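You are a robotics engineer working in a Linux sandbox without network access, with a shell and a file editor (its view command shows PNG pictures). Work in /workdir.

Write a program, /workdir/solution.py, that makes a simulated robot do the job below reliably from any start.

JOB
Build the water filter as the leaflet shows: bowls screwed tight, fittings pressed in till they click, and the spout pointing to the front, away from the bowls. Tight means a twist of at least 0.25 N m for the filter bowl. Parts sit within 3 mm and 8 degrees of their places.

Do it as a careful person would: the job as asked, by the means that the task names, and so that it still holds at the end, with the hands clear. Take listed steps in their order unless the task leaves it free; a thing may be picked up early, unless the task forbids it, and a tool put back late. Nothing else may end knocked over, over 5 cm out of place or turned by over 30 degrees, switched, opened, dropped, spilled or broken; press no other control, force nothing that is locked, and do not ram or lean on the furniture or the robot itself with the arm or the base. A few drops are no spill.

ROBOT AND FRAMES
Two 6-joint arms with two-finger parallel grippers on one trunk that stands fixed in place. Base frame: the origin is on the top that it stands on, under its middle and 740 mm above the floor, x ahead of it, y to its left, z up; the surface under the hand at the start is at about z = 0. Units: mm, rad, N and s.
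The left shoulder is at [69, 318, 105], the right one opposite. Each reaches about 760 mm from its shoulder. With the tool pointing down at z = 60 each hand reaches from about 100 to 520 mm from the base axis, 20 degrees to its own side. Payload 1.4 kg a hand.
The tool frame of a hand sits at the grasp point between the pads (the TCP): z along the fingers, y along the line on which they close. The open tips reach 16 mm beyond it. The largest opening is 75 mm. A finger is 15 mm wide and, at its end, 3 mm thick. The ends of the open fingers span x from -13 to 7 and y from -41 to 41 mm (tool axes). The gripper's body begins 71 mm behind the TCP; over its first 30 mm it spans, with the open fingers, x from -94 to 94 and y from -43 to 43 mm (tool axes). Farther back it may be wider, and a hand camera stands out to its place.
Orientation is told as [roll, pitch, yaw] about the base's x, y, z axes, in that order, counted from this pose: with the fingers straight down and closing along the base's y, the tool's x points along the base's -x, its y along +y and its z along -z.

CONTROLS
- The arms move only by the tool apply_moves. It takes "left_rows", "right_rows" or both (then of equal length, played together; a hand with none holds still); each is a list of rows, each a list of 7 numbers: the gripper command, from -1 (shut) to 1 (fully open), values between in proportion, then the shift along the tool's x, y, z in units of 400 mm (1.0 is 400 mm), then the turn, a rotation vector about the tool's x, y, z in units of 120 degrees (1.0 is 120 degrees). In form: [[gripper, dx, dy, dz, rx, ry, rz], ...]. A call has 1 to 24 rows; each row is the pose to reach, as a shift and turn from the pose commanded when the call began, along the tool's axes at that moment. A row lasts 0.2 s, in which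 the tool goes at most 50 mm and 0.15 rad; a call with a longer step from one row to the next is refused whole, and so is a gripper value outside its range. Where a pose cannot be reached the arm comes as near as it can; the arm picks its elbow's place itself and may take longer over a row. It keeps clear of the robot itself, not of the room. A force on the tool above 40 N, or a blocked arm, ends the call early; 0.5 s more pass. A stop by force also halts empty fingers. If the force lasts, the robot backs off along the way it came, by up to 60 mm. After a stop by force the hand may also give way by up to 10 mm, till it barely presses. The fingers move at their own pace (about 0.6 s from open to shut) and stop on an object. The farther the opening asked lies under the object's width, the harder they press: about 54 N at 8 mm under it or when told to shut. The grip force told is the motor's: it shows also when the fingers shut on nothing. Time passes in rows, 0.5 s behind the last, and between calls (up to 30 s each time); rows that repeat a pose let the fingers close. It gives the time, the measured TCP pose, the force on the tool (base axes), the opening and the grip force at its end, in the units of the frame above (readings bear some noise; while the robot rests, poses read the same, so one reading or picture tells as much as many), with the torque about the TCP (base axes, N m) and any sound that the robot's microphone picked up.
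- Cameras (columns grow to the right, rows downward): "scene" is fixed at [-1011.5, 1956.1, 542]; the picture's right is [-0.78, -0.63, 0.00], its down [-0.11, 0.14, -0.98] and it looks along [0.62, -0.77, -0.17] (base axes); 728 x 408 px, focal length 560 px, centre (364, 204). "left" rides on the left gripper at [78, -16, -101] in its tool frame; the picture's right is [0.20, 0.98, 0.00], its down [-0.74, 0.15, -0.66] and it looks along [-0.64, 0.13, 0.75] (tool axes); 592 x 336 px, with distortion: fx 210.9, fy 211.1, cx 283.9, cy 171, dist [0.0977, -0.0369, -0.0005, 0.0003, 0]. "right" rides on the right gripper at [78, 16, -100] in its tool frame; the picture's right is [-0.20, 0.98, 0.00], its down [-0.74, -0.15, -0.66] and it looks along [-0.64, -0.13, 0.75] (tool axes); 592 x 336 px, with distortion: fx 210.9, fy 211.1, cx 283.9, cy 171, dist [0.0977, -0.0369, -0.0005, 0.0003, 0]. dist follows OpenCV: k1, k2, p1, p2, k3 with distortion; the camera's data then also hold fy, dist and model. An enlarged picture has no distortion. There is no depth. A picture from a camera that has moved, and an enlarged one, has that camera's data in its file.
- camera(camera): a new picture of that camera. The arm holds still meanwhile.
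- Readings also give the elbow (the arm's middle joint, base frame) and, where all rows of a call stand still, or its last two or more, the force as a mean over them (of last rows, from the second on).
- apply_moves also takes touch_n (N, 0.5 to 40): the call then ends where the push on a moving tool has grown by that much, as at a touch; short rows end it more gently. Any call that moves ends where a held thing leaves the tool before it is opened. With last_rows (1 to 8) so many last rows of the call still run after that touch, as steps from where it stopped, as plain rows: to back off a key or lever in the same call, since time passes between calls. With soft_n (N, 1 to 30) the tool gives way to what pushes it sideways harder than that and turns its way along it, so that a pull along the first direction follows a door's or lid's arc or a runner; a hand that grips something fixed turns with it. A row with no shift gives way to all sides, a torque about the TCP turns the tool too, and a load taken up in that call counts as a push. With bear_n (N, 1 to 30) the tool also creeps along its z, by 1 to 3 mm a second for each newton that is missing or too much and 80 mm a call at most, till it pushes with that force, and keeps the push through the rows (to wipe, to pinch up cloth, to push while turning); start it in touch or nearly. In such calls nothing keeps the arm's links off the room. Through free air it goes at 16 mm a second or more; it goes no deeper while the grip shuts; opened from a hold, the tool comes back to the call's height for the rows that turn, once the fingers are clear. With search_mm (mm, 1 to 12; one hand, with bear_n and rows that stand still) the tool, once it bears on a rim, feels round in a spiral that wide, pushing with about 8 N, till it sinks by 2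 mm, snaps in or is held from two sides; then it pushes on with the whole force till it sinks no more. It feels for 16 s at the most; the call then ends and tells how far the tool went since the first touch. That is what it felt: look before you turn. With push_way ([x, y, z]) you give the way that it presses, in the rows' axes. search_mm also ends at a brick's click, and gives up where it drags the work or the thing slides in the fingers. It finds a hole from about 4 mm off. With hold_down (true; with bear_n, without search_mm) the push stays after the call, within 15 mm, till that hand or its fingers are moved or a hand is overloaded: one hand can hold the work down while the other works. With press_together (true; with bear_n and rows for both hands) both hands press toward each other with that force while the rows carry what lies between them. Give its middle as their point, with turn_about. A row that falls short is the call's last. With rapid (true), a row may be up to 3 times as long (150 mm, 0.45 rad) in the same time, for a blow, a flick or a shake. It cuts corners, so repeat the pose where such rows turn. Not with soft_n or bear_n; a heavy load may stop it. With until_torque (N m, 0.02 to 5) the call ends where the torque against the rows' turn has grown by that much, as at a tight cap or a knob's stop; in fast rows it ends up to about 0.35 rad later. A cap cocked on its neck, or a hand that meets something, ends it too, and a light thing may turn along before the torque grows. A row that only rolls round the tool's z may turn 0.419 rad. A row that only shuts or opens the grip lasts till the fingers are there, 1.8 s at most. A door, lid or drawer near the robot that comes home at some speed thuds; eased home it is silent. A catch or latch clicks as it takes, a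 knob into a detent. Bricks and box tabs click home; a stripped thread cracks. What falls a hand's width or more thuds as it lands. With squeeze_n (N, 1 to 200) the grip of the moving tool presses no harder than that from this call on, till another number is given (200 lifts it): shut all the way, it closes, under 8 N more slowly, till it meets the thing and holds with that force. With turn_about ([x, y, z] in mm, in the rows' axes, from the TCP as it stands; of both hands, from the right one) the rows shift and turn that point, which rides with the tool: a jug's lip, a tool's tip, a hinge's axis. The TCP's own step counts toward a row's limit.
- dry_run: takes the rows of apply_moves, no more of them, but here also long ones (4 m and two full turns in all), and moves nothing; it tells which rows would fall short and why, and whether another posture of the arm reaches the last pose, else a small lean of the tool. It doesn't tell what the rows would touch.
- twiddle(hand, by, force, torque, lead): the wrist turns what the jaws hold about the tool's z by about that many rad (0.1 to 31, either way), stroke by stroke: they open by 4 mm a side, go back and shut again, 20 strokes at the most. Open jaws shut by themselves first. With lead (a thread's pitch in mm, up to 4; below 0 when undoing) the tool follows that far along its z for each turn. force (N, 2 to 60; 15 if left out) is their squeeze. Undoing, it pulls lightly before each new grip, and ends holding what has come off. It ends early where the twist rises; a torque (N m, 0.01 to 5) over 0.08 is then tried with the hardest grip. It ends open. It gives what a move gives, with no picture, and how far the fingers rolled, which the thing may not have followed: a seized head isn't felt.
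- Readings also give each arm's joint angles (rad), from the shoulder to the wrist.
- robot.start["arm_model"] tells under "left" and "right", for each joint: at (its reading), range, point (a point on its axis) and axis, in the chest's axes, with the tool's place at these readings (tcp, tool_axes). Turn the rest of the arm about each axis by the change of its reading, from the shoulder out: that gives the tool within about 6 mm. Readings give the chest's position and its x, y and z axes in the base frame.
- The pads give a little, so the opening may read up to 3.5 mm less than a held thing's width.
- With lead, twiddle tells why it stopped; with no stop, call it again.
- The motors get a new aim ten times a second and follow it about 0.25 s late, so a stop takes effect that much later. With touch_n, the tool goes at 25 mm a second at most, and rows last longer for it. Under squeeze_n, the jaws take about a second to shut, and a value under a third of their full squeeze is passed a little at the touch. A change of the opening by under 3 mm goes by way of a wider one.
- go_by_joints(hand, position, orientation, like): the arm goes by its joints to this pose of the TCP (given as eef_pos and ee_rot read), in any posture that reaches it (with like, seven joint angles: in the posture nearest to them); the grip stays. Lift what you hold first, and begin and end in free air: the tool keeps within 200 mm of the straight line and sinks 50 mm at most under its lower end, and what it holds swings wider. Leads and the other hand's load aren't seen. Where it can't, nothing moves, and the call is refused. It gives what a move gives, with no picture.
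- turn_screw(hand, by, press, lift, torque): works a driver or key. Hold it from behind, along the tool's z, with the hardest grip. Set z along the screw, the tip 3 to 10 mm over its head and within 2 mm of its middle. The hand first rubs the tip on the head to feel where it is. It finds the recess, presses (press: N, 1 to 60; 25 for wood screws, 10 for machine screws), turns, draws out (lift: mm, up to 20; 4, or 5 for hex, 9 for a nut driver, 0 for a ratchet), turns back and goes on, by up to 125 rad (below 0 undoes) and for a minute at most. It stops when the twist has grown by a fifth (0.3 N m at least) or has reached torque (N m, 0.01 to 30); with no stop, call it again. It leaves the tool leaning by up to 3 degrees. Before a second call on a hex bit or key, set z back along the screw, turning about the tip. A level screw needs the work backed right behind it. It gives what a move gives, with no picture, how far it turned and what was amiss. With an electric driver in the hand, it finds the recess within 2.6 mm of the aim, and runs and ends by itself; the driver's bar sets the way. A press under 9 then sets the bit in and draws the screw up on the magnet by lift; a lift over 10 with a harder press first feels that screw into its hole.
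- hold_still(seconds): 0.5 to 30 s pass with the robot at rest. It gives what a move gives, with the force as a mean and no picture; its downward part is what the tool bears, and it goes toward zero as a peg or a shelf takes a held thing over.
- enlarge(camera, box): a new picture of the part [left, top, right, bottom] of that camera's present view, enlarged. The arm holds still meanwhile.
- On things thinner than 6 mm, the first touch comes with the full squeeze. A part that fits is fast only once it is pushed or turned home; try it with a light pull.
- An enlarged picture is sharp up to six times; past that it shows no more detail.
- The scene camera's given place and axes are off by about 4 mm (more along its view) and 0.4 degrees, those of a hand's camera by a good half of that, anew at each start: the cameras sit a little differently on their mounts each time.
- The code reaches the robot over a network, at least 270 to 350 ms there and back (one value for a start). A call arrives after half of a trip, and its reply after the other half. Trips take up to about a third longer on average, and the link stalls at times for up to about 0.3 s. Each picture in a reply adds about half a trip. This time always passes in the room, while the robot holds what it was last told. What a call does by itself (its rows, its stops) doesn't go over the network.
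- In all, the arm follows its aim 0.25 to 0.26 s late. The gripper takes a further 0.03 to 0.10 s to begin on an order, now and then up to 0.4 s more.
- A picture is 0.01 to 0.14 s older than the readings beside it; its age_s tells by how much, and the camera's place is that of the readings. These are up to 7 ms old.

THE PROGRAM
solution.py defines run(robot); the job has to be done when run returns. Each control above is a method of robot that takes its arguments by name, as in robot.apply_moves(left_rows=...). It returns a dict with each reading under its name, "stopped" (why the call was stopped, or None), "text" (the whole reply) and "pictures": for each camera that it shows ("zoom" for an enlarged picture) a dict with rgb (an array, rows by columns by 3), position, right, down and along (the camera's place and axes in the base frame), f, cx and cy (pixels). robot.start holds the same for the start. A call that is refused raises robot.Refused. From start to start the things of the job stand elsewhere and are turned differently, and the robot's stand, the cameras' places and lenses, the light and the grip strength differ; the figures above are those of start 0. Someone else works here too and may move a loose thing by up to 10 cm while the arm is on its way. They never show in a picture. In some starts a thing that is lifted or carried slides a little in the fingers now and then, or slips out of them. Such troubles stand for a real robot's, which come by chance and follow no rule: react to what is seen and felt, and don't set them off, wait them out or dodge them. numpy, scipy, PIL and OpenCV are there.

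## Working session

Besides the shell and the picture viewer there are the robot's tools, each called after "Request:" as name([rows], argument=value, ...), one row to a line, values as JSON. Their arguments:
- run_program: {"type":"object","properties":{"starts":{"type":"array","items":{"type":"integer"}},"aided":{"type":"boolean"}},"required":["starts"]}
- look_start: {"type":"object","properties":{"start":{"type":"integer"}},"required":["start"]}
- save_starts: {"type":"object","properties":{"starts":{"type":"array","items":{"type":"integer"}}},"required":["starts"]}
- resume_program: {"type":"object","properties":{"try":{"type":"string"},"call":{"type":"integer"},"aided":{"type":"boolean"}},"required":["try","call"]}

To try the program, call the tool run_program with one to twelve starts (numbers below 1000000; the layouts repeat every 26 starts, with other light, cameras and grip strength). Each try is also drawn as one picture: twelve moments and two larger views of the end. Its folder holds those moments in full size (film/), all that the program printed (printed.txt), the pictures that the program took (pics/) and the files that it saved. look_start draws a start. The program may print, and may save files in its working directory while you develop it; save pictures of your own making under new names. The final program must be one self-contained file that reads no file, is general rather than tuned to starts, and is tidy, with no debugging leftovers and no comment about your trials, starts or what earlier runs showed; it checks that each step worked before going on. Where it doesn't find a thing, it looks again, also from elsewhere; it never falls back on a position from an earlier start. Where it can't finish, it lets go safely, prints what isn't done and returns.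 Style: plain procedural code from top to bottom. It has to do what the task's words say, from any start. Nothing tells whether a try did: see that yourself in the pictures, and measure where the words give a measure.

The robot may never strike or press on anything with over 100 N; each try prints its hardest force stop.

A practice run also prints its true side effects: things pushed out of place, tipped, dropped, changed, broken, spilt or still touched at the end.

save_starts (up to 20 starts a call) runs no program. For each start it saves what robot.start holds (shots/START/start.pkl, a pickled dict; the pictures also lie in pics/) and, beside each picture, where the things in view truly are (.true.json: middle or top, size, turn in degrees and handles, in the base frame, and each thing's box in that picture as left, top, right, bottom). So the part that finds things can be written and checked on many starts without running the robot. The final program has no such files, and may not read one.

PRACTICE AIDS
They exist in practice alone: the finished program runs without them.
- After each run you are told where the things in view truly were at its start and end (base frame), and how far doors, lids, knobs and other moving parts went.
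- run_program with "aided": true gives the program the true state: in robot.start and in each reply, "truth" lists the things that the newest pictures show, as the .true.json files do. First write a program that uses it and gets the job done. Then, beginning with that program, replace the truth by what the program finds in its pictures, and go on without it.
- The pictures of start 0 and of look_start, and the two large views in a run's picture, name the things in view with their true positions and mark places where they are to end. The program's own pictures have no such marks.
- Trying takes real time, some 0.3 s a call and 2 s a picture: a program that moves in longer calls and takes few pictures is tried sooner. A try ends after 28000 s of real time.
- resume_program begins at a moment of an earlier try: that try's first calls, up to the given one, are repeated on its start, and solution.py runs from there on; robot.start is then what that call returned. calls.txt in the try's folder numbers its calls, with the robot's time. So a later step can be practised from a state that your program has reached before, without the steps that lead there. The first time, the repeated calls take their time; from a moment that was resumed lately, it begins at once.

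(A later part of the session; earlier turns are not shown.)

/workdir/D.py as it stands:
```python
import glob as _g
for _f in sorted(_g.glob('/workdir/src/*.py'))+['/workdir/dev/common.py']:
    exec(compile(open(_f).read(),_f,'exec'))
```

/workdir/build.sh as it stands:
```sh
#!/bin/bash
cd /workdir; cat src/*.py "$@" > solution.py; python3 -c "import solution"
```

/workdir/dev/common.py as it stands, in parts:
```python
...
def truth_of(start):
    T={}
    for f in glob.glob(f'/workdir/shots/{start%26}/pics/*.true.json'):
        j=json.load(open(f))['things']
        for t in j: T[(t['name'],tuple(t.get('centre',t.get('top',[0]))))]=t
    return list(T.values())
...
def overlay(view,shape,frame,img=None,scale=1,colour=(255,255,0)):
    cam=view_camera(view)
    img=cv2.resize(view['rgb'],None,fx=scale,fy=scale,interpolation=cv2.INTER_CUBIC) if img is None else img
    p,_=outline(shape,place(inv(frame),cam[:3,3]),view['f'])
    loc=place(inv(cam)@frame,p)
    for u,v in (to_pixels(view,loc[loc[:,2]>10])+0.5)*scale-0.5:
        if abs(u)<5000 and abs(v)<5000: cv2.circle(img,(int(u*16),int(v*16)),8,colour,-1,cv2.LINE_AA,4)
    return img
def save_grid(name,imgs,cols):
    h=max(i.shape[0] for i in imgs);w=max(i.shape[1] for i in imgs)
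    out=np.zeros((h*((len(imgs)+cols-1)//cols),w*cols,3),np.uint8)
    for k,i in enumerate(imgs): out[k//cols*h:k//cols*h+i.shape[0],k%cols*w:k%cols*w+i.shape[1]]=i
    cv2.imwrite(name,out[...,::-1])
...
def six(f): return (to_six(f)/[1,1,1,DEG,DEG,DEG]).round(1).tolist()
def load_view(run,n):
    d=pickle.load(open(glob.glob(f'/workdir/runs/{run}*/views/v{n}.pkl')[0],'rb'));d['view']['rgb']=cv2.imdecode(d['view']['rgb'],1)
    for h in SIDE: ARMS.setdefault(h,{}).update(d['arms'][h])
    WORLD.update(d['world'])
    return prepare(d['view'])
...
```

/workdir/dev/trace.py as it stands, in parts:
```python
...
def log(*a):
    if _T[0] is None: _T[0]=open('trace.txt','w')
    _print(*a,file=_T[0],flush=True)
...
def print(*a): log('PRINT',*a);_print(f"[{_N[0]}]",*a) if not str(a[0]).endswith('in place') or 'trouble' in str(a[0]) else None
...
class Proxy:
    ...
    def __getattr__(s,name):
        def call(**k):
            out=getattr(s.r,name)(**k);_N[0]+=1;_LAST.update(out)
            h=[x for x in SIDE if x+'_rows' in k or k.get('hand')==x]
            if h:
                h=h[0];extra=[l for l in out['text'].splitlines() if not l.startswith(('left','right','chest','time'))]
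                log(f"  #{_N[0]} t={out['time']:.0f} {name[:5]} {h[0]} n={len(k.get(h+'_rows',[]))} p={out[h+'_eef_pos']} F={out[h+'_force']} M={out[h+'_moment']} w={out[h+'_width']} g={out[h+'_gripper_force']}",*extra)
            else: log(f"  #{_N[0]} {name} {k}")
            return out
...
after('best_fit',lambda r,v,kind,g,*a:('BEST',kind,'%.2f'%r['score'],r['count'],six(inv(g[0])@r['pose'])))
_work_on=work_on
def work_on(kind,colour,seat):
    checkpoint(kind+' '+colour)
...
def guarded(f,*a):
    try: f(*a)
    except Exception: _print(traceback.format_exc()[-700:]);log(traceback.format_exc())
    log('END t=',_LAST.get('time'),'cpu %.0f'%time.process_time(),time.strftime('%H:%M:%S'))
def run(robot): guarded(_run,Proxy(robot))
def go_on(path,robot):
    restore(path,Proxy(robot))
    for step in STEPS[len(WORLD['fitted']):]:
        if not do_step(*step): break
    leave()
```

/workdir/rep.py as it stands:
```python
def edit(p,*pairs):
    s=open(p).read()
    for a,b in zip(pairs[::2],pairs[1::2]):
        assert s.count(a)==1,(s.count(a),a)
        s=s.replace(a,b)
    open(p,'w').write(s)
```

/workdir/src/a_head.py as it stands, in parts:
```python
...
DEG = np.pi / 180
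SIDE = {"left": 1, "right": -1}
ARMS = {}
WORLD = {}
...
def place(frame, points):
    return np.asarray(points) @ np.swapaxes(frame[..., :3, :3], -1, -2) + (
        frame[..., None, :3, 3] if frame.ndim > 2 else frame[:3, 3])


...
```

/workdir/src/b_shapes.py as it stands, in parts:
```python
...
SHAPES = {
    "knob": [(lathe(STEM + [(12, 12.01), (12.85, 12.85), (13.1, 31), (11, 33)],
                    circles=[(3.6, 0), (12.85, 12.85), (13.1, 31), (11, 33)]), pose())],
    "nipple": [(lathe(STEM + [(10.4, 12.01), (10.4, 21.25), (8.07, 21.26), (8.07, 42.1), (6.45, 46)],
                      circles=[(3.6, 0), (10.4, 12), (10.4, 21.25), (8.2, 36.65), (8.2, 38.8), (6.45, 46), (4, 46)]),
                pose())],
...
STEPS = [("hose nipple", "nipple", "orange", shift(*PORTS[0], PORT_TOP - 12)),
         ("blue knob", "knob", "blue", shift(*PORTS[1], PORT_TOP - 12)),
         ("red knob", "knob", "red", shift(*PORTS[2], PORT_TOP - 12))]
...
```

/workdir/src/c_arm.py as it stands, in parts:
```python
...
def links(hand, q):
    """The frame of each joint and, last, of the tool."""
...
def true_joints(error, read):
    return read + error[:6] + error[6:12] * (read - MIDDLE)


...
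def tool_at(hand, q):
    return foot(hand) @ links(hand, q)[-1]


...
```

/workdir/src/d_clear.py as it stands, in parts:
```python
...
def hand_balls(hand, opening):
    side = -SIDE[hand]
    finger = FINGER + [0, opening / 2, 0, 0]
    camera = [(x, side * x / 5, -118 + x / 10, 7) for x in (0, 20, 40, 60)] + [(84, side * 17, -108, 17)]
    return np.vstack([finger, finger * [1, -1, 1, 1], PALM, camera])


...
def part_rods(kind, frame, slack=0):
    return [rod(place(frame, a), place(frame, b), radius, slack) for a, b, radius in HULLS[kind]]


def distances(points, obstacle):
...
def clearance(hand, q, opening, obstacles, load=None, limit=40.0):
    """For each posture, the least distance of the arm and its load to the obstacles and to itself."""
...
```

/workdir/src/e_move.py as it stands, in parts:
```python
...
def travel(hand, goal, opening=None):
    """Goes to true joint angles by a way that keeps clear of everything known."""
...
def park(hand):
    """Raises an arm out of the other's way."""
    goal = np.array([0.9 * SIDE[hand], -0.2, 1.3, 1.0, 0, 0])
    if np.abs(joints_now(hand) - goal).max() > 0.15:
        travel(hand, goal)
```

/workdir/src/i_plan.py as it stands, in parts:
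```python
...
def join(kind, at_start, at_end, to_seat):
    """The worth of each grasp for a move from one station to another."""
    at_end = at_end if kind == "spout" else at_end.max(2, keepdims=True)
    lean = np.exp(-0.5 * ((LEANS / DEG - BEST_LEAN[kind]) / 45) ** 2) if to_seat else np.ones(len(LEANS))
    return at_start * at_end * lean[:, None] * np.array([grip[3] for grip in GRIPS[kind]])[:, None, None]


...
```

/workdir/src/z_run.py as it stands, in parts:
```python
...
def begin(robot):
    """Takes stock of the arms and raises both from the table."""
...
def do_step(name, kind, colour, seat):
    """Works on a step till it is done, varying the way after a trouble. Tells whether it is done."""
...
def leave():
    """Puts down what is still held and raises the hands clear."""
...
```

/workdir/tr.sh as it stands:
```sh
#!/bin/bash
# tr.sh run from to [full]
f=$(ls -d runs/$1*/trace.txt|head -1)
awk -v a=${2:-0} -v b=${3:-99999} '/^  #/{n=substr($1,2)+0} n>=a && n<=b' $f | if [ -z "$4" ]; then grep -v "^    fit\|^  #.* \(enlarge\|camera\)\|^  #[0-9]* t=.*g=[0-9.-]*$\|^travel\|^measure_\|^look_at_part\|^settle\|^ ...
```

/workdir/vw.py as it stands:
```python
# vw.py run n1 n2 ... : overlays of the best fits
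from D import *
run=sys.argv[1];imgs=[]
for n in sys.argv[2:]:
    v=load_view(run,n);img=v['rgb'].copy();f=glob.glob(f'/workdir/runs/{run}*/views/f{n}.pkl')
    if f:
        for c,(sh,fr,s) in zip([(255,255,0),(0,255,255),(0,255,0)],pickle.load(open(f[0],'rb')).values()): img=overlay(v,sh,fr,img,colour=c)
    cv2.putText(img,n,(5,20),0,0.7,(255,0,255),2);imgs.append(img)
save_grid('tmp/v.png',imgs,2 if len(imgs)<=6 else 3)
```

```bash
cd /workdir && W=200 ./tr.sh 025_start14 349 365 full | grep -v "^    fit"; W=200 ./tr.sh 025_start14 700 740 | head -40
```

```text
BEST cartridge 0.86 362 [-0.3,-0.1,0.7,0.3,-0.2,-0.1]
PRINT ceramic cartridge: in place
CHECKPOINT 350 bowl blue
PLAN bowl blue bowl 0.55 left lean 43 z 75 from [335.7 -34.1   0.4] station None
take left bowl
travel left 71
  #351 l n=6 p=[300.3,81.6,172.7] F=[0.6,-2.5,0.8] w=71.2
  #352 l n=5 p=[276.1,-33.3,127.9] F=[-0.8,5.7,-2.4] w=71.2
  #353 l n=5 p=[280.2,-37.7,110.2] F=[-0.3,0.9,1.7] w=71.2
look_at_part left bowl 5
BEST bowl 0.80 345 [-0.3,-1.6,0.5,-0.6,-0.3,-0.2]
  #355 l n=4 p=[302.4,-33.9,85.6] F=[-2.5,4.6,-1.6] w=71.2
look_at_part left bowl 2
BEST bowl 0.75 379 [1.6,1.1,0.7,0.2,-0.3,0.3]
  #357 l n=6 p=[334.1,-42.2,70.8] F=[-2.6,3.9,-1] w=71.2
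settle left 1.8
  #358 l n=7 p=[331.7,-39.9,64.9] F=[-1.4,2.4,1] w=71.2
  #359 l n=7 p=[332.5,-40.2,64.7] F=[-2.5,1.5,0.7] w=71.2
  #360 l n=7 p=[332.5,-40.2,66] F=[-1,1.9,0.8] w=71.2
  #361 l n=7 p=[334.6,-39.4,66] F=[-1.1,1.7,1] w=71.2
  #362 l n=7 p=[332.5,-41.4,66.8] F=[-1,1.4,1.6] w=71.2
  #363 l n=7 p=[332.9,-40.4,65.7] F=[-2.2,0.8,1.4] w=71.2
  #364 l n=4 p=[333.3,-41.1,66] F=[-3.1,2,2] w=52.0
lift left
  #365 l n=6 p=[339.6,-42.4,80.6] F=[1,-2.3,-2.6] w=52.0
check_seated left bowl
BEST bowl 0.71 442 [0,-0.2,0,-0,0,0]
PRINT bowl 3: in place
CHECKPOINT 703 spout chrome
PLAN spout chrome spout 0.21 right lean 43 z 96 from [243.   55.1   8.6] station None
take right spout
BEST spout 0.30 229 [16.3,1.6,-0,-0,-1.8,0.5]
PRINT trouble: the spout isn't where it was seen
recover
CHECKPOINT 709 spout chrome
look_around 110 4
LOOSE spou/chr(145,55,10|94)0.09 BASE [443.4,214,0,-0,-0,-96.8]
PLAN spout chrome spout 0.13 right lean 70 z 62 from [177.3 101.1  14.7] station [388.1,87.6,35.7,0,0,-6.8]
take right spout
BEST spout 0.62 224 [-1.5,-0.9,-3.9,-0.4,0.7,0.1]
BEST spout 0.51 230 [-1.1,-0.2,-0.2,0.2,1.5,1.2]
lift right
lay_down right
bring_over right 25
line_up right 12
AT [0,3.5,24.9,0.5,-2.1,-0.2] seat off [-3.1,0.2,-0.1]
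```

```bash
cd /workdir && W=200 ./tr.sh 025_start1 690 745 full | grep -v "^    fit" | head -90
```

```text
AT [0.4,-0.2,16.7,-0.2,-0.5,0.2] seat off [-0.8,-1.1,-0.3]
settle right
  #692 r n=7 p=[443.7,-39.2,153.3] F=[6.3,3.9,2.1] w=10.7
  #693 r n=7 p=[443.7,-38.7,154.3] F=[5.7,4.8,2.6] w=10.7
  #694 r n=8 p=[444.4,-38.5,147.2] F=[-3.9,-3,1.6] w=10.7
  #695 r n=3 p=[444.7,-38.8,147] F=[-6.2,-3.6,-0.6] w=10.7
  #696 r n=3 p=[444.9,-38.4,146.3] F=[-5.3,-4.4,1.5] w=10.7
ENTER False [ 0.5 -0.5 -3.7]
  #697 r n=5 p=[445.6,-38.3,156.2] F=[-4.9,-4.5,-4.4] w=10.7
AT [-0.8,0,18,-0.2,-0,0.2] seat off [-0.2,-0.7,-0.3]
settle right
  #700 r n=7 p=[444.6,-40.3,153.8] F=[6.8,4.6,2.4] w=10.7
  #701 r n=7 p=[445.6,-41.5,156.7] F=[4.7,3.9,2.3] w=10.7
  #702 r n=8 p=[446.2,-41.4,147] F=[-3.9,-2.8,0.6] w=10.7
  #703 r n=3 p=[447,-41.9,146.8] F=[-5.5,-4.3,0.7] w=10.7
  #704 r n=3 p=[448,-42.3,146.4] F=[-6.5,-4.8,0.6] w=10.7
ENTER False [ 0.5 -0.  -3.7]
  #705 r n=5 p=[449.6,-41.5,157.8] F=[-3,-2.8,-1.8] w=10.7
AT [1.9,3.7,18.7,-0.2,0.3,-0.2] seat off [-1,-1.1,-0.4]
settle right
  #708 r n=7 p=[441.8,-37.3,152.6] F=[6.8,3.5,3.2] w=10.7
  #709 r n=7 p=[442.1,-37.3,157.1] F=[5.5,3.6,2] w=10.7
  #710 r n=8 p=[443.1,-37.3,147.4] F=[-4.3,-2.7,-1.6] w=10.7
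  #711 r n=3 p=[443.8,-37.1,147.1] F=[-6.4,-4.3,-2.7] w=10.7
  #712 r n=3 p=[444.3,-37.6,146.1] F=[-0.9,0.3,6.9] w=10.7
ENTER True [ 0.7 -1.  -4.8]
  #713 r n=5 p=[443,-40,148.6] F=[4.7,4.4,5.6] w=10.7
push right 5
  #714 r n=4 p=[442.2,-39.5,145.9] F=[0.9,1.8,13.2] w=10.7
push right 9
  #715 r n=4 p=[442,-39.1,144.8] F=[-0.3,0.8,15.2] w=10.7
push right 13
  #716 r n=4 p=[441.1,-38.8,143.7] F=[-0.4,0.1,19.6] w=10.7
push right 18
  #717 r n=4 p=[439.8,-39.2,141.5] F=[-2.3,-2.2,19.9] w=10.7
push right 24
  #718 r n=4 p=[439.1,-39.1,134.9] F=[-3.4,-1.5,22.3] w=10.7
push right 1
  #719 r n=7 p=[442.4,-38.9,148.3] F=[4.1,3,4.8] w=10.7
AT [-1.2,-1.9,9.5,0.8,-0.1,0.2] seat off [-0.4,-0.5,0.6]
PRINT trouble: there was no click
recover
withdraw right
  #722 r n=4 p=[443.3,-38.6,165.5] F=[-5.6,-3.5,-3.7] w=10.7
CHECKPOINT 722 spout chrome
bring_over right 20
travel right
  #723 r n=5 p=[448.1,-43,162.9] F=[-5.8,-3.8,-2.6] w=10.7
line_up right 12
AT [2.4,0.7,24.8,-0.1,0.3,-0.4] seat off [-1,-1.1,-0.3]
settle right
  #726 r n=7 p=[443.2,-38.2,153.5] F=[7.2,3.6,1.8] w=10.7
  #727 r n=7 p=[444.1,-37.9,157.2] F=[5,3.8,2.2] w=10.7
  #728 r n=8 p=[444.8,-37.9,146.9] F=[-2.9,-2.8,0.9] w=10.7
  #729 r n=3 p=[444.9,-37.9,146.8] F=[-5.7,-4.7,-0.5] w=10.7
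  #730 r n=3 p=[445,-37.4,146.5] F=[-4.5,-3.1,2.1] w=10.7
ENTER False [-0.1 -0.1 -3.5]
  #731 r n=5 p=[445.8,-37.1,154.7] F=[-5.9,-3.9,-3.7] w=10.7
AT [-0.9,0.4,16.8,-0.1,-0.5,0.8] seat off [-0.4,-0.7,-0.2]
settle right
  #734 r n=8 p=[446.9,-36.7,146.7] F=[-1.5,-0.9,0.4] w=10.7
  #735 r n=3 p=[448.8,-36.5,141.3] F=[-3.8,-2.9,-2.5] w=10.7
ENTER True [ 0.2  1.3 -8.4]
  #736 r n=5 p=[449.9,-39.4,137.5] F=[6.8,6.1,2.7] w=10.7 heard: snap
push right 1
  #737 r n=4 p=[449.4,-39.7,137.3] F=[-0.5,-0.4,-4.2] w=10.7 heard: pop
let_go right
  #738 r n=4 p=[446.8,-41.2,136.5] F=[-0.7,0.1,-2] w=28.6 heard: snap
withdraw right
  #739 r n=8 p=[416.5,-46.1,196.3] F=[-0.1,-0.6,-2.4] w=28.6
check_seated right spout
BEST spout 0.61 316 [-0.1,1.2,-2.3,-0.3,0.1,-0.7]
PRINT spout: in place
travel right
  #742 r n=18 p=[313.1,-539.3,449.3] F=[0.7,-0.1,-0.4] w=28.6
  #743 r n=7 p=[275.2,-577.1,379.2] F=[2.1,-0.8,4.5] w=28.6
PRINT the water filter is built
END 1684.9
```

```bash
cd /workdir && python3 vw.py 025_start1 691 707 721 733; W=120 ./tr.sh 025_start1 689 734 full | grep "fit 1v" | head -30
```

```text
    fit 1v 11b s=0.59 n=180 d=[0.2,0.2,-0.5,0.2,0,-0.3]
    fit 1v 11b s=0.58 n=180 d=[0,-0,-0.1,-0,-0,0]
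    fit 1v 11b s=0.52 n=178 d=[3.5,0.4,4.9,0.3,0.9,-0.6]
    fit 1v 11b s=0.57 n=180 d=[0.5,-0.2,1.3,-0,-0.9,0.3]
    fit 1v 11b s=0.41 n=184 d=[-2.9,0.4,-4,0.6,-1.6,-1]
    fit 1v 11b s=0.40 n=187 d=[0.2,0.1,-0.4,0.1,-0.3,-0.2]
    fit 1v 11b s=0.50 n=177 d=[-1.8,0.1,0.5,0.1,-7.9,-0.5]
    fit 1v 11b s=0.58 n=181 d=[1.7,0.1,-0.2,0.1,-1.7,0.1]
    fit 1v 11b s=0.42 n=154 d=[-3.9,-0.8,-1.6,0.4,-1.8,0.6]
    fit 1v 11b s=0.42 n=155 d=[-0.1,-0,0.1,0,-0,0]
    fit 1v 11b s=0.35 n=169 d=[1.1,0.5,0.1,0.2,-3.7,0.1]
    fit 1v 11b s=0.40 n=173 d=[1.2,0.2,-1.1,0.1,-1.3,-0.1]
    fit 1v 11b s=0.31 n=167 d=[-0.9,-0.2,-0.8,0.3,3.3,0.3]
    fit 1v 11b s=0.34 n=170 d=[-1.2,-0.2,0.1,-0.2,1.4,0.1]
    fit 1v 11b s=0.47 n=155 d=[-1,-0.1,2.8,1,-0.3,-0.7]
    fit 1v 11b s=0.46 n=155 d=[-0.1,-0.1,0.4,-0,-0.1,0]
    fit 1v 11b s=0.29 n=178 d=[0.5,0.4,0.7,0.3,-0.6,-1.1]
    fit 1v 11b s=0.33 n=179 d=[-0.2,0,0.2,-0.5,-0.2,0.2]
    fit 1v 11b s=0.58 n=175 d=[-0,0.1,-0,0,0.1,-0]
    fit 1v 11b s=0.58 n=175 d=[-0,-0,0,-0,0,-0]
    fit 1v 11b s=0.50 n=173 d=[3.2,0.4,5.5,0.1,1.1,-0.7]
    fit 1v 11b s=0.59 n=175 d=[0.6,-0.3,1.3,-0.1,-1,0.6]
    fit 1v 11b s=0.42 n=184 d=[-3.5,0.2,-2.9,0.4,-1.3,-0.8]
    fit 1v 11b s=0.42 n=184 d=[0,0.1,-0.1,0,0,-0.1]
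    fit 1v 11b s=0.46 n=174 d=[-2,-0.1,0.5,-0.2,-7.6,-0.1]
    fit 1v 11b s=0.56 n=178 d=[1.9,0.2,-0.3,0.2,-2,0.1]
    fit 1v 11b s=0.38 n=150 d=[-4.2,-0.7,-1.2,0.3,-1.7,0.4]
    fit 1v 11b s=0.39 n=151 d=[-0.1,-0.1,0,-0,0,0.1]
    fit 1v 11b s=0.34 n=165 d=[1.4,0.5,-0.3,0,-3.5,0.2]
    fit 1v 11b s=0.37 n=171 d=[0.7,-0,-0,0.1,-1.3,0.1]
```

View /workdir/tmp/v.png

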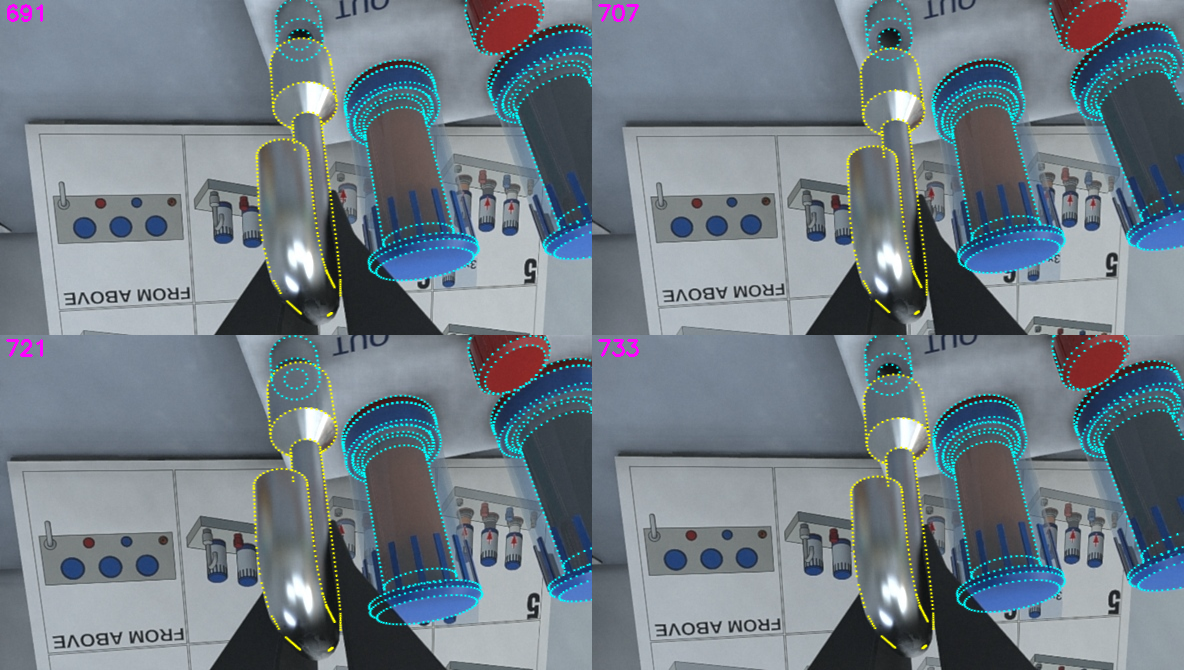

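```bash
cd /workdir && grep -l "search_mm" exp*.py runs/*/solution.py dev/*.py 2>/dev/null; grep -l "twiddle" exp*.py runs/*/solution.py 2>/dev/null; grep -l "bear_n\|soft_n\|touch_n" exp*.py runs/*/solution.py 2>/dev/null; grep -n "search_mm" exp*.py | head; for r in 025_start1 025_start14 025_start2 025_start5 025_start3 025_start25; do echo == $r; W=100 ./tr.sh $r 0 9999 | awk '/^take /{printf "\n%s %s: ",$2,$3} /^ENTER/{printf "%s ", ($2=="True"?"T":"F")} /heard/{printf "(%s) ", $NF} /trouble/{printf "[%s] ", substr($0,16,30)}' | tr '\n' ';' | cut -c1-900; echo; done
```

```text
== 025_start1
;left nipple: T ;left knob: T ;left knob: T ;left ring: T ;left ring: [the ring can't be placed as it] ;left ring: T ;left ring: [the ring can't be placed as it] ;left ring: [the ring can't be placed as it] ;left ring: [the ring can't be placed as it] ;left ring: T ;left cartridge: T ;left cartridge: T ;left cartridge: [the left arm was stopped: stop] ;left cartridge: T ;left bowl: T T ;right bowl: T T [the base isn't where it was se] ;right bowl: ;right bowl: T T ;right spout: F F F T [there was no click] F T 

== 025_start14
;left nipple: T ;left knob: ;left knob: T ;left knob: T ;left ring: T ;left ring: T ;left ring: T ;left cartridge: T ;left cartridge: T ;left cartridge: T ;left bowl: T T ;left bowl: T T ;left bowl: T T ;right spout: [the spout isn't where it was s] ;right spout: T ;right spout: T 

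== 025_start2
;right nipple: T ;left knob: T ;left knob: T ;left ring: T ;left ring: T ;left ring: T ;left cartridge: T ;left cartridge: T ;left cartridge: T ;right bowl: T T ;left bowl: T T ;left bowl: T T ;left spout: T 

== 025_start5
;left nipple: T ;left knob: T ;left knob: T ;left ring: T ;left ring: T ;left ring: T ;left cartridge: T ;left cartridge: T ;left cartridge: T ;left bowl: T T ;right bowl: T T ;right bowl: T T ;right spout: T 

== 025_start3
;left nipple: T ;right knob: [the knob isn't where it was se] ;left cartridge: ;left knob: ;left knob: T [there was no click] T ;left knob: [the fingers missed the knob] ;right knob: [no clear way for the right arm] ;right knob: [no clear way for the right arm] ;right knob: [no clear way for the right arm] ;left knob: [the knob isn't where it was se] ;right knob: [the base isn't where it was se] [the filter base wasn't found] ;left knob: [the knob isn't where it was se] ;left knob: [the knob isn't where it was se] 

== 025_start25
;left nipple: T ;left knob: [the fingers missed the knob] ;left knob: [the fingers missed the knob] ;left knob: [the knob isn't where it was se] ;left knob: [the left arm was stopped: stop] ;left knob: [the fingers missed the knob] ;left knob: [the left arm was stopped: stop] ;left knob: [the left arm was stopped: stop] ;left knob: [the fingers missed the knob] ;left knob: [the knob isn't where it was se] [no blue knob was found] 
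```

```bash
cd /workdir && ls runs/025_start14*/film | tr '\n' ' '; grep LOOSE runs/025_start14*/trace.txt | head -2 | cut -c1-600; python3 - <<'E'
import glob,cv2,numpy as np
fs=sorted(glob.glob('/workdir/runs/025_start14*/film/*'))
ims=[cv2.imread(f) for f in fs]
print([i.shape for i in ims][:3])
sel=[i for i in ims if i.shape==ims[0].shape][3:12]
h,w=sel[0].shape[:2]
sel=[cv2.resize(i,(480,int(480*h/w))) for i in sel]
while len(sel)%3: sel.append(sel[0]*0)
cv2.imwrite('tmp/v.png',np.vstack([np.hstack(sel[k:k+3]) for k in range(0,len(sel),3)]))
E
```

```text
00_0s.png 01_43s.png 02_102s.png 03_163s.png 04_293s.png 05_408s.png 06_620s.png 07_854s.png 08_1063s.png 09_1246s.png 10_1538s.png 11_1792s.png LOOSE bowl/blu(335,-34,53|0)0.39 bowl/blu(410,-27,53|0)0.31 bowl/blu(492,-20,52|0)0.27 cart/whi(349,490,42|0)0.34 cart/bla(423,409,40|0)0.46 cart/ora(551,488,41|0)0.39 ring/red(245,276,23|0)0.57 ring/red(239,447,23|0)0.55 ring/red(242,362,25|0)0.48 knob/blu(160,96,16|179)0.26 knob/red(157,432,17|0)0.30 nipp/ora(302,110,23|0)0.26 spou/chr(242,30,58|0)0.17 BASE [452.7, 208.7, 0.0, -0.0, -0.0, -94.1]
LOOSE spou/chr(145,55,10|94)0.09 BASE [443.4, 214.0, 0.0, -0.0, -0.0, -96.8]
[(400, 640, 3), (400, 640, 3), (400, 640, 3)]
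```

View /workdir/tmp/v.png

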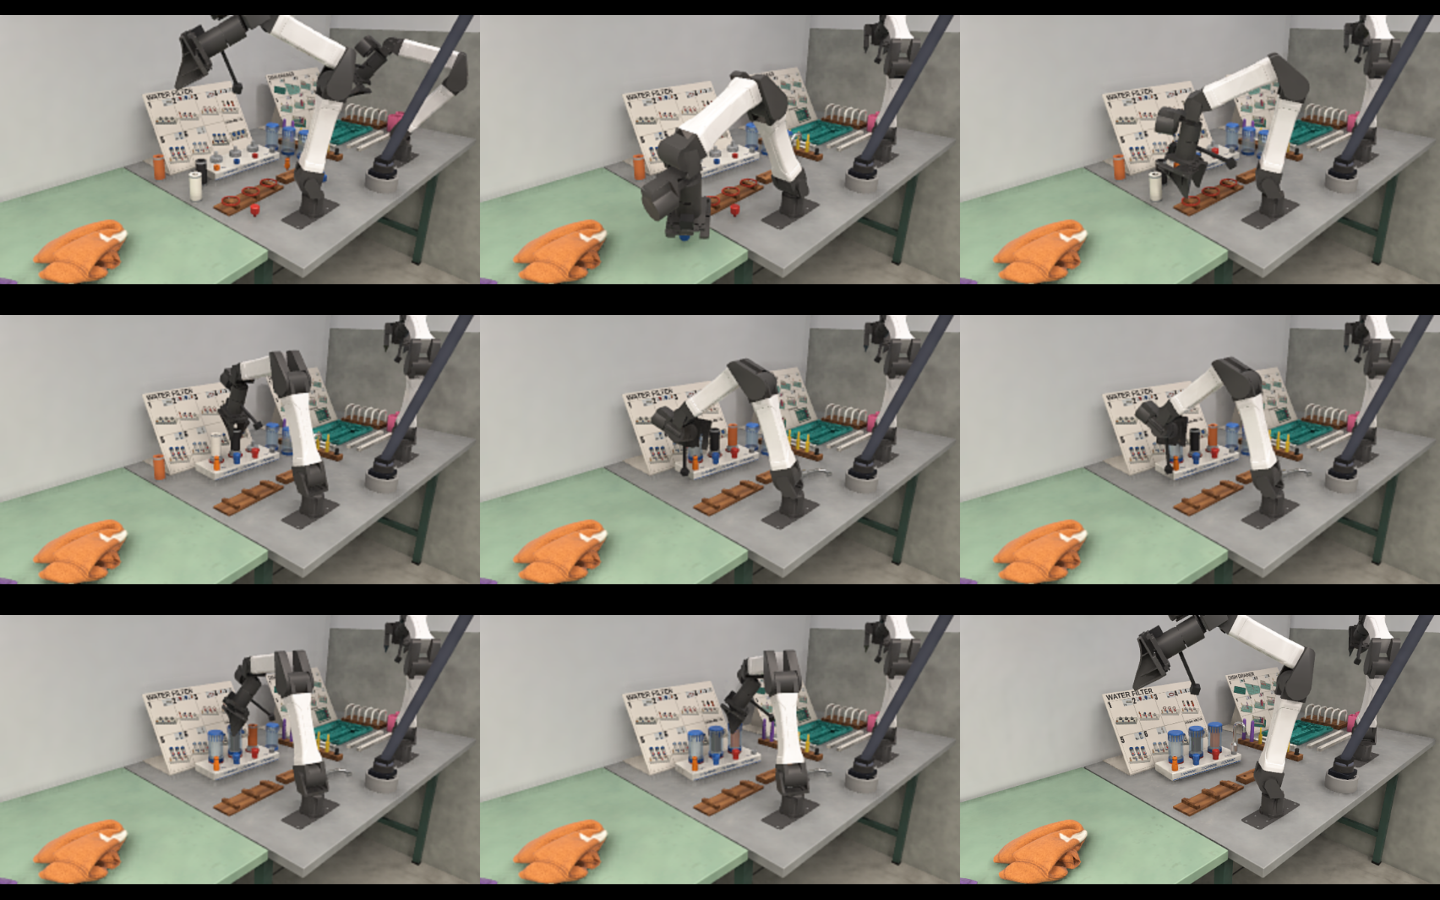

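```bash
cd /workdir && cat > t11.py <<'E'
from D import *
for t in truth_of(14):
    if 'spout' in t['name'] or 'base' in t['name']: print(t)
for n in (354,356,366):
    v=load_view('025_start14',n);hand='left'
    sp=[p for p in WORLD['loose'] if p['kind']=='spout'][0]
    q=true_joints(ARMS[hand]['error'],v['read'])
    obs=part_rods('spout',sp['pose'])
    tool=tool_at(hand,q);b=hand_balls(hand,71);P=place(tool,b[:,:3])
    d=np.min([distances(P,o)-b[:,3] for o in obs],0)
    print(n,'spout',six(sp['pose']),'clear',clearance(hand,q,71,obs),'ball',b[d.argmin()],P[d.argmin()],'tool',six(tool),'ord-read',(ARMS[hand]['order']-ARMS[hand]['read'])/DEG,'sag',ARMS[hand]['sag']/DEG, 'read',ARMS[hand]['read'].round(2).tolist())
v=load_view('025_start14',354);sp=[p for p in WORLD['loose'] if p['kind']=='spout'][0]
w=cv2.imread(sorted(glob.glob('runs/025_start14*/pics/*'))[0])
save_grid('tmp/v.png',[overlay(v,SHAPES['spout'],sp['pose'])],1)
E
python3 t11.py; ls runs/025_start14*/pics | wc -l
```

```text
{'name': 'filter base', 'centre': [452.0, 207.0, 36.0], 'size': [310.0, 120.0, 72.0], 'yaw': -94.0, 'tilt': 0, 'foot_top_z': [0.0, 72.0], 'box': [-47, -2, 357, 213]}
{'name': 'spout', 'centre': [240.0, 33.0, 73.0], 'size': [27.0, 72.0, 131.0], 'yaw': -3.0, 'tilt': 0, 'foot_top_z': [7.0, 139.0]}
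354 spout [243.0, 55.1, 8.6, -1.0, -0.1, -1.9] clear [-1.6] ball [ -7.  26. -72.  15.] [249.2   8.7 149.9] tool [292.4, -25.4, 96.3, 12.0, 131.8, -5.1] ord-read [  2.6   4.5 -11.5  13.5  -6.5   1.6] sag [ 0.9  1.5 -1.5  1.5 -1.5  0.1] read [-1.19, 0.1, 1.93, 0.5, 0.67, 0.79]
356 spout [243.0, 55.1, 8.6, -1.0, -0.1, -1.9] clear [9.] ball [ -7.  26. -72.  15.] [271.2  11.6 126.7] tool [313.7, -21.8, 72.1, 12.8, 132.4, -4.2] ord-read [  2.4   4.1 -12.6  13.7  -6.2   1.3] sag [ 1.4  1.5 -1.5  1.5 -1.5  1.2] read [-1.13, 0.15, 1.97, 0.39, 0.63, 0.72]
366 spout [243.0, 55.1, 8.6, -1.0, -0.1, -1.9] clear [11.6] ball [  20.   -4. -116.    7.] [247.9 -15.7 119.4] tool [351.4, -31.6, 65.4, 8.1, 126.9, -9.0] ord-read [  1.8   0.9 -10.6  16.2  -3.4   2.7] sag [ 1.4  1.5 -1.5  1.5 -1.5  1.5] read [-1.06, 0.19, 2.04, 0.13, 0.64, 0.66]
346
```

```bash
cd /workdir && cat > t11.py <<'E'
from D import *
import re
for run in ('025_start14','025_start1','025_start2','025_start5'):
    fs=sorted(glob.glob(f'runs/{run}*/views/v*.pkl' if run!='025_start1' else 'runs/025_start1/views/v*.pkl'),key=lambda f:int(re.findall(r'v(\d+)\.pkl',f)[0]))
    out=[]
    for f in fs:
        d=pickle.load(open(f,'rb'));h=d['view']['hand'];a=d['arms'][h];e=(a['order']-a['read'])/DEG
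        if np.abs(e).max()>2.7: out.append('%s%s:%s'%(re.findall(r'v(\d+)\.pkl',f)[0],h[0],np.round(e).astype(int).tolist()))
    print(run,len(fs),len(out),' '.join(out[:14]).replace(', ',','))
E
python3 t11.py; W=200 ./tr.sh 025_start14 343 353 full | grep -v "^    fit"
```

```text
025_start14 170 41 269l:[1,4,-9,7,0,-1] 270l:[1,4,-9,7,0,-1] 273l:[0,4,-5,6,1,0] 275l:[0,4,-4,4,0,-1] 285l:[0,2,-7,7,0,0] 289l:[1,5,-7,5,-2,-1] 290l:[1,5,-7,5,-2,-1] 292l:[0,5,-8,6,-2,1] 293l:[0,5,-8,6,-2,1] 295l:[1,5,-8,6,-1,-1] 296l:[1,5,-8,6,-1,-1] 308l:[1,3,-8,7,-2,-1] 309l:[1,3,-8,7,-2,-1] 313l:[0,5,-8,6,2,-1]
025_start1 185 2 460l:[1,0,-3,2,-2,-3] 461l:[1,0,-3,2,-2,-3]
025_start2 269 70 112l:[-3,-3,3,2,1,5] 114l:[-2,-4,7,-2,-1,4] 125l:[3,-3,9,-4,-3,-1] 127l:[7,-1,10,-2,0,-5] 129l:[3,-6,10,-4,-1,-1] 131l:[0,-5,10,-7,0,2] 134l:[-3,3,5,-6,-3,3] 136l:[-3,7,12,-15,-2,3] 149l:[77,-36,-12,-4,-25,103] 154l:[28,-28,17,-6,-9,23] 156l:[100,-49,33,-3,-39,3] 158l:[6,-62,35,-8,-17,42] 162l:[-5,-23,32,-6,16,-8] 165l:[28,-58,15,-7,-4,92]
025_start5 138 19 274l:[0,3,-9,7,0,1] 275l:[0,3,-9,7,0,1] 278l:[0,4,-4,4,-2,0] 280l:[1,3,-6,5,-1,2] 290l:[0,0,-7,6,-1,1] 294l:[-2,4,-7,5,3,1] 295l:[-2,4,-7,5,3,1] 297l:[-1,4,-6,4,2,0] 298l:[-1,4,-6,4,2,0] 300l:[-1,3,-7,4,2,1] 301l:[-1,3,-7,4,2,1] 310l:[-1,3,-3,4,2,0] 311l:[-1,3,-3,4,2,0] 313l:[0,2,-5,6,1,0]
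  #343 l n=7 p=[463.6,111.3,134.2] F=[6,-1.7,0.9] w=35.2
  #344 l n=8 p=[463.7,112.5,124.6] F=[3.5,-1.7,3.1] w=35.2
ENTER True [ -1.3  -0.1 -17.9]
  #345 l n=5 p=[464.8,114.4,122.2] F=[-8,1.2,1.5] w=35.2
push left 3
  #346 l n=4 p=[463.8,111.8,121.4] F=[-5.9,2.1,5.4] w=35.2
let_go left
  #347 l n=4 p=[464.4,112.4,123.8] F=[1.2,0.5,0.1] w=53.2
withdraw left
  #348 l n=8 p=[429.9,127.6,178.6] F=[3.8,-1.8,1.2] w=53.2
check_seated left cartridge
BEST cartridge 0.86 362 [-0.3,-0.1,0.7,0.3,-0.2,-0.1]
PRINT ceramic cartridge: in place
CHECKPOINT 350 bowl blue
PLAN bowl blue bowl 0.55 left lean 43 z 75 from [335.7 -34.1   0.4] station None
take left bowl
travel left 71
  #351 l n=6 p=[300.3,81.6,172.7] F=[0.6,-2.5,0.8] w=71.2
  #352 l n=5 p=[276.1,-33.3,127.9] F=[-0.8,5.7,-2.4] w=71.2
  #353 l n=5 p=[280.2,-37.7,110.2] F=[-0.3,0.9,1.7] w=71.2
look_at_part left bowl 5
```

```bash
cd /workdir && cat > t11.py <<'E'
from D import *
import re
for run,lo,hi in (('025_start14',250,270),('025_start5',255,275),('025_start2',100,115)):
    for n in range(lo,hi+1):
        f=glob.glob(f'runs/{run}*/views/v{n}.pkl')
        if f:
            d=pickle.load(open(f[0],'rb'));h=d['view']['hand'];a=d['arms'][h];e=(a['order']-a['read'])/DEG
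            print(run,n,h,a['read'].round(2).tolist(),e)
E
python3 t11.py;  W=200 ./tr.sh 025_start14 258 270 full | grep -v "^    fit";  W=200 ./tr.sh 025_start5 263 274 full | grep -v "^    fit"; W=200 ./tr.sh 025_start2 104 113 full | grep -v "^    fit"
```

```text
025_start14 250 left [0.53, 0.03, 1.77, 0.99, 0.23, 0.62] [ 0.4 -1.4  0.9 -0.9  0.5  0.8]
025_start14 252 left [0.55, 0.07, 1.83, 0.89, 0.22, 0.61] [ 0.5  0.7  1.3 -1.4 -0.7 -1. ]
025_start14 256 left [0.57, 0.1, 1.82, 0.86, 0.2, 0.52] [ 0.  -1.7 -1.1  0.8 -0.2 -0.2]
025_start14 260 left [-0.01, 0.36, 1.3, 1.07, -0.02, -0.1] [ 0.2  1.2  0.6 -0.9 -0.4 -0.6]
025_start14 261 left [-0.01, 0.36, 1.3, 1.07, -0.02, -0.1] [ 0.2  1.2  0.6 -0.9 -0.4 -0.6]
025_start14 269 left [-0.02, 0.2, 1.39, 1.06, -0.02, -0.1] [ 0.5  4.  -9.1  7.3 -0.2 -0.5]
025_start14 270 left [-0.02, 0.2, 1.39, 1.06, -0.02, -0.1] [ 0.5  4.  -9.1  7.3 -0.2 -0.5]
025_start5 255 left [-0.16, -0.52, 2.2, 1.12, 0.38, 0.9] [ 0.6 -0.9  1.2  0.5  1.   0.7]
025_start5 257 left [-0.08, -0.47, 2.31, 0.98, 0.39, 0.91] [ 0.3  0.2  1.  -1.   1.1  1. ]
025_start5 262 left [-0.03, -0.44, 2.29, 0.96, 0.4, 0.9] [ 0.1 -0.9 -1.1  0.4 -0.1 -0.1]
025_start5 266 left [-0.75, 0.46, 1.18, 1.0, 0.17, 0.34] [-0.6  0.7 -0.9  0.2  0.9 -0.6]
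025_start5 267 left [-0.75, 0.46, 1.18, 1.0, 0.17, 0.34] [-0.6  0.7 -0.9  0.2  0.9 -0.6]
025_start5 274 left [-0.79, 0.23, 1.42, 0.9, 0.19, 0.35] [-0.1  3.2 -8.5  7.   0.4  1.5]
025_start5 275 left [-0.79, 0.23, 1.42, 0.9, 0.19, 0.35] [-0.1  3.2 -8.5  7.   0.4  1.5]
025_start2 109 right [0.59, 0.63, 0.97, 1.08, -0.07, -0.15] [ 0.1 -1.2 -1.8  1.4 -0.6 -0.7]
025_start2 110 right [0.59, 0.63, 0.97, 1.08, -0.07, -0.15] [ 0.1 -1.2 -1.8  1.4 -0.6 -0.7]
025_start2 112 left [0.19, -0.58, 2.33, 1.38, 0.03, 0.48] [-2.8 -2.9  3.5  1.6  0.9  4.6]
025_start2 113 left [-1.09, -0.28, 2.2, 0.93, -0.13, -0.25] [-0.2 -0.2  0.8 -1.2 -0.8 -0.6]
025_start2 114 left [0.19, -0.6, 2.44, 1.28, 0.02, 0.49] [-1.6 -4.3  6.7 -2.3 -0.6  3.8]
025_start2 115 left [-1.09, -0.2, 2.27, 0.76, -0.14, -0.24] [-0.4  0.5  0.9 -0.9 -0.9  0.5]
  #258 l n=13 p=[481.6,290.9,159.3] F=[-5.2,-0.5,-2.1] w=34.3
line_up left 19.8
  #259 l n=3 p=[478.9,296.6,153] F=[0.9,-0.3,2] w=34.3
AT [-2.1,-3.3,29.1,0.2,0.2,20] seat off [0.2,0.5,-0.3]
settle left
  #262 l n=7 p=[481.3,289.8,146.8] F=[7.2,0.8,2] w=34.3
  #263 l n=7 p=[481.3,291.3,149.7] F=[5.9,0.2,2] w=34.3
  #264 l n=8 p=[481.8,292,137.1] F=[-2.3,-0.7,-0.4] w=34.3
ENTER True [ 0.2 -1.1 -6.3]
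  #265 l n=7 p=[481.5,292.4,125.9] F=[6.9,0.2,2.7] w=34.3
push left 3
  #266 l n=4 p=[481.4,293.9,123.4] F=[3.4,-1.5,9.8] w=34.3
let_go left
  #267 l n=4 p=[481.5,293.3,124.7] F=[-0.7,0.5,-0.3] w=53.3
withdraw left
  #268 l n=9 p=[455.1,295,187.1] F=[0.7,-0.5,-1.8] w=53.3
check_seated left cartridge
BEST cartridge 0.68 371 [0.7,-0.3,1.2,1.1,0.4,-0]
PRINT sediment cartridge: in place
CHECKPOINT 270 cartridge black
PLAN cartridge black cartridge 0.82 left lean 20 z 66 from [423.5 409.7  -1.5] station None
take left cartridge
travel left 53
  #263 l n=3 p=[272.6,325,141] F=[-1.9,0.5,-3.4] w=34.6
  #264 l n=14 p=[340.1,61.3,262.9] F=[-3.2,2.4,-5.1] w=34.6
  #265 l n=9 p=[409.1,-7.6,152.7] F=[-3.6,4.9,-3.4] w=34.6
line_up left 19.8
AT [0.3,0.9,29.4,-0.6,0.9,10] seat off [-0.7,-2.5,0.6]
settle left
  #268 l n=7 p=[407.4,-7.1,148.8] F=[3.7,-2.4,0.4] w=34.6
  #269 l n=8 p=[408.2,-7.6,135.3] F=[0.3,0.7,0.5] w=34.6
ENTER True [ 0.1 -0.2 -7.8]
  #270 l n=7 p=[407.2,-6.7,124.1] F=[4.8,-4.4,1.6] w=34.6
push left 3
  #271 l n=4 p=[406.7,-6.6,122.2] F=[-3,3.4,0.4] w=34.6
let_go left
  #272 l n=4 p=[407.9,-5.9,123.3] F=[0.5,-0.3,0.1] w=52.5
withdraw left
  #273 l n=8 p=[373.4,7.8,182] F=[0.5,1.6,-1.9] w=52.5
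check_seated left cartridge
  #104 r n=8 p=[496.7,-20.6,79.8] F=[-4.1,-2.7,-0.4] w=14.6
ENTER True [-1.2  0.8 -8.3]
  #105 r n=4 p=[497.5,-22.1,77.4] F=[6.3,5.2,1.8] w=14.6 heard: snap
push right 1
  #106 r n=4 p=[497.7,-22.6,77.1] F=[3.4,3.1,0.2] w=14.6
let_go right
  #107 r n=4 p=[498,-23.1,77.1] F=[4.1,2.8,0.7] w=32.6
withdraw right
  #108 r n=8 p=[470.2,-32.3,135.1] F=[1.5,0.1,-1.8] w=32.6
check_seated right nipple
BEST nipple 0.78 302 [0.1,0.3,0.6,0.4,0,-0]
PRINT hose nipple: in place
CHECKPOINT 110 knob blue
PLAN knob blue knob 0.81 left lean 20 z 28 from [162.   59.5   0.8] station None
travel right
  #111 r n=24 p=[269.8,-565.5,368.6] F=[1.4,-1.4,4.3] w=32.6
take left knob
travel left 43
  #112 l n=24 p=[156,92.9,90.6] F=[1.7,-1.4,2] w=43.0
look_at_part left knob 5
BEST knob 0.72 225 [1.1,-2.3,0.4,-1,-0.2,0.1]
```

```bash
cd /workdir && python3 - <<'E'
from rep import edit
edit('dev/trace.py',
"extra=[l for l in out['text'].splitlines() if not l.startswith(('left','right','chest','time'))]",
"extra=[l for l in out['text'].splitlines() if not l.startswith(('left_','right_','chest','time')) and 'joints allow' not in l]",
"            else: log(f\"  #{_N[0]} {name} {k}\")",
"            else: log(f\"  #{_N[0]} {name} {k}\")",
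"            h=[x for x in SIDE if x+'_rows' in k or k.get('hand')==x]\n            if h:",
"            h=[x for x in SIDE if x+'_rows' in k or k.get('hand')==x]\n            if name=='dry_run': log(f\"  #{_N[0]} dry\",out['text'][:200].replace('\\n',' '))\n            elif h:",
"out=getattr(s.r,name)(**k);_N[0]+=1;_LAST.update(out)",
"out=getattr(s.r,name)(**k);_N[0]+=1;_LAST.update({k:v for k,v in out.items() if k!='pictures'})",
"_work_on=work_on\n",
"""_send=send
def send(hand,*a,**k):
    try: _send(hand,*a,**k)
    finally:
        e=(ARMS[hand]['order']-ARMS[hand]['read'])/DEG
        if np.abs(e).max()>2.8: log('LAG',e.round().astype(int).tolist())
_work_on=work_on
""",
"def go_on(path,robot):",
"""def quick(robot,run,steps):
    \"\"\"Skips the survey: takes calibration and places from the first checkpoint of an earlier run.\"\"\"
    path=min(glob.glob(f'/workdir/runs/{run}/state_*.pkl'),key=lambda f:int(f.split('_')[-1][:-4]))
    d=pickle.load(open(path,'rb'));begin(robot)
    for h in SIDE: ARMS[h]['error']=d['arms'][h]['error']
    for h in SIDE: park(h)
    WORLD.update({k:d['world'][k] for k in('base','loose','fixtures','clutter')})
    STEPS[:]=[STEPS[k] for k in steps]+[s for k,s in enumerate(STEPS) if k not in steps]
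    for step in STEPS[:len(steps)]:
        if not do_step(*step): break
    leave()
def go_on(path,robot):""")
E
cat > dev/m4.py <<'E'
def job(robot):
    quick(robot,'025_start14',[6])
    hand='left'
    travel(hand,np.array([0,-0.3,1.9,1.3,0,0]))
    o=ARMS[hand]['order']
    send(hand,np.linspace(o,[0,-0.75,2.75,1.3,0,0],8)[1:])
    log(_LAST['text'])
    send(hand,[ARMS[hand]['order']])
    log(_LAST['text'])
    send(hand,[o])
    log(_LAST['text'])
def run(robot): guarded(job,Proxy(robot))
E
python3 - <<'E'
import sys;sys.path.insert(0,'/workdir')
from D import *
for q in np.linspace([0,-0.3,1.9,1.3,0,0],[0,-0.75,2.75,1.3,0,0],5): print(six(links('left',q)[-1]))
E
./build.sh dev/trace.py dev/m4.py
```

```text
[263.4, 300.0, 166.2, 0.0, 166.2, 0.0]
[215.2, 300.0, 130.7, 0.0, 171.9, 0.0]
[165.9, 300.0, 94.3, 0.0, 177.6, 0.0]
[116.2, 300.0, 57.4, -0.0, -176.7, -0.0]
[66.4, 300.0, 20.4, -0.0, -170.9, -0.0]
```

Request:
run_program(starts=[14])

```text
start 14: the program ran to its end; ended at 63 s after 31 calls; force stops 0; side effects: none; picture: runs/028_start14/film.png
truly, at the start (base frame, mm): filter base middle [452.0, 207.0, 36.0], turned -94.0 degrees; seal ring middle [240.0, 448.0, 23.0], turned 92.0 degrees; sediment cartridge middle [349.0, 489.0, 43.0], turned -133.0 degrees; seal ring middle [243.0, 362.0, 23.0], turned 92.0 degrees; carbon cartridge middle [423.0, 408.0, 43.0], turned -132.0 degrees; seal ring middle [245.0, 276.0, 23.0], turned 92.0 degrees; ceramic cartridge middle [552.0, 486.0, 43.0], turned 56.0 degrees; filter bowl middle [334.0, -36.0, 54.0], turned 91.0 degrees; filter bowl middle [408.0, -28.0, 54.0], turned 97.0 degrees; filter bowl middle [490.0, -22.0, 54.0], turned 79.0 degrees; hose nipple middle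 [302.0, 110.0, 23.0], turned 123.0 degrees; blue knob middle [159.0, 96.0, 17.0], turned 40.0 degrees; red knob middle [158.0, 433.0, 17.0], turned 118.0 degrees; spout middle [240.0, 33.0, 73.0], turned -3.0 degrees; short rail middle [396.0, -213.0, 7.0], turned 0.0 degrees; drip tray middle [411.0, -410.0, 11.0], turned -90.0 degrees
truly, at the end (base frame, mm): filter base middle [452.0, 207.0, 36.0], turned -94.0 degrees; seal ring middle [240.0, 448.0, 23.0], turned 92.0 degrees; sediment cartridge middle [480.0, 293.0, 95.0], turned 153.0 degrees; seal ring middle [243.0, 362.0, 23.0], turned 92.0 degrees; carbon cartridge middle [423.0, 408.0, 43.0], turned -132.0 degrees; seal ring middle [245.0, 276.0, 23.0], turned 92.0 degrees; ceramic cartridge middle [552.0, 486.0, 43.0], turned 56.0 degrees; filter bowl middle [334.0, -36.0, 54.0], turned 91.0 degrees; filter bowl middle [408.0, -28.0, 54.0], turned 97.0 degrees; filter bowl middle [490.0, -22.0, 54.0], turned 79.0 degrees; hose nipple middle [302.0, 110.0, 23.0], turned 123.0 degrees; red knob middle [158.0, 433.0, 17.0], turned 118.0 degrees; ring board middle [243.0, 362.0, 12.0], turned -88.0 degrees; plate hoop middle [316.0, -658.0, 47.0], turned 0.0 degrees; plate hoop middle [352.0, -658.0, 47.0], turned 0.0 degrees; fittings block middle [244.0, 123.0, 10.0], turned -93.0 degrees
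```

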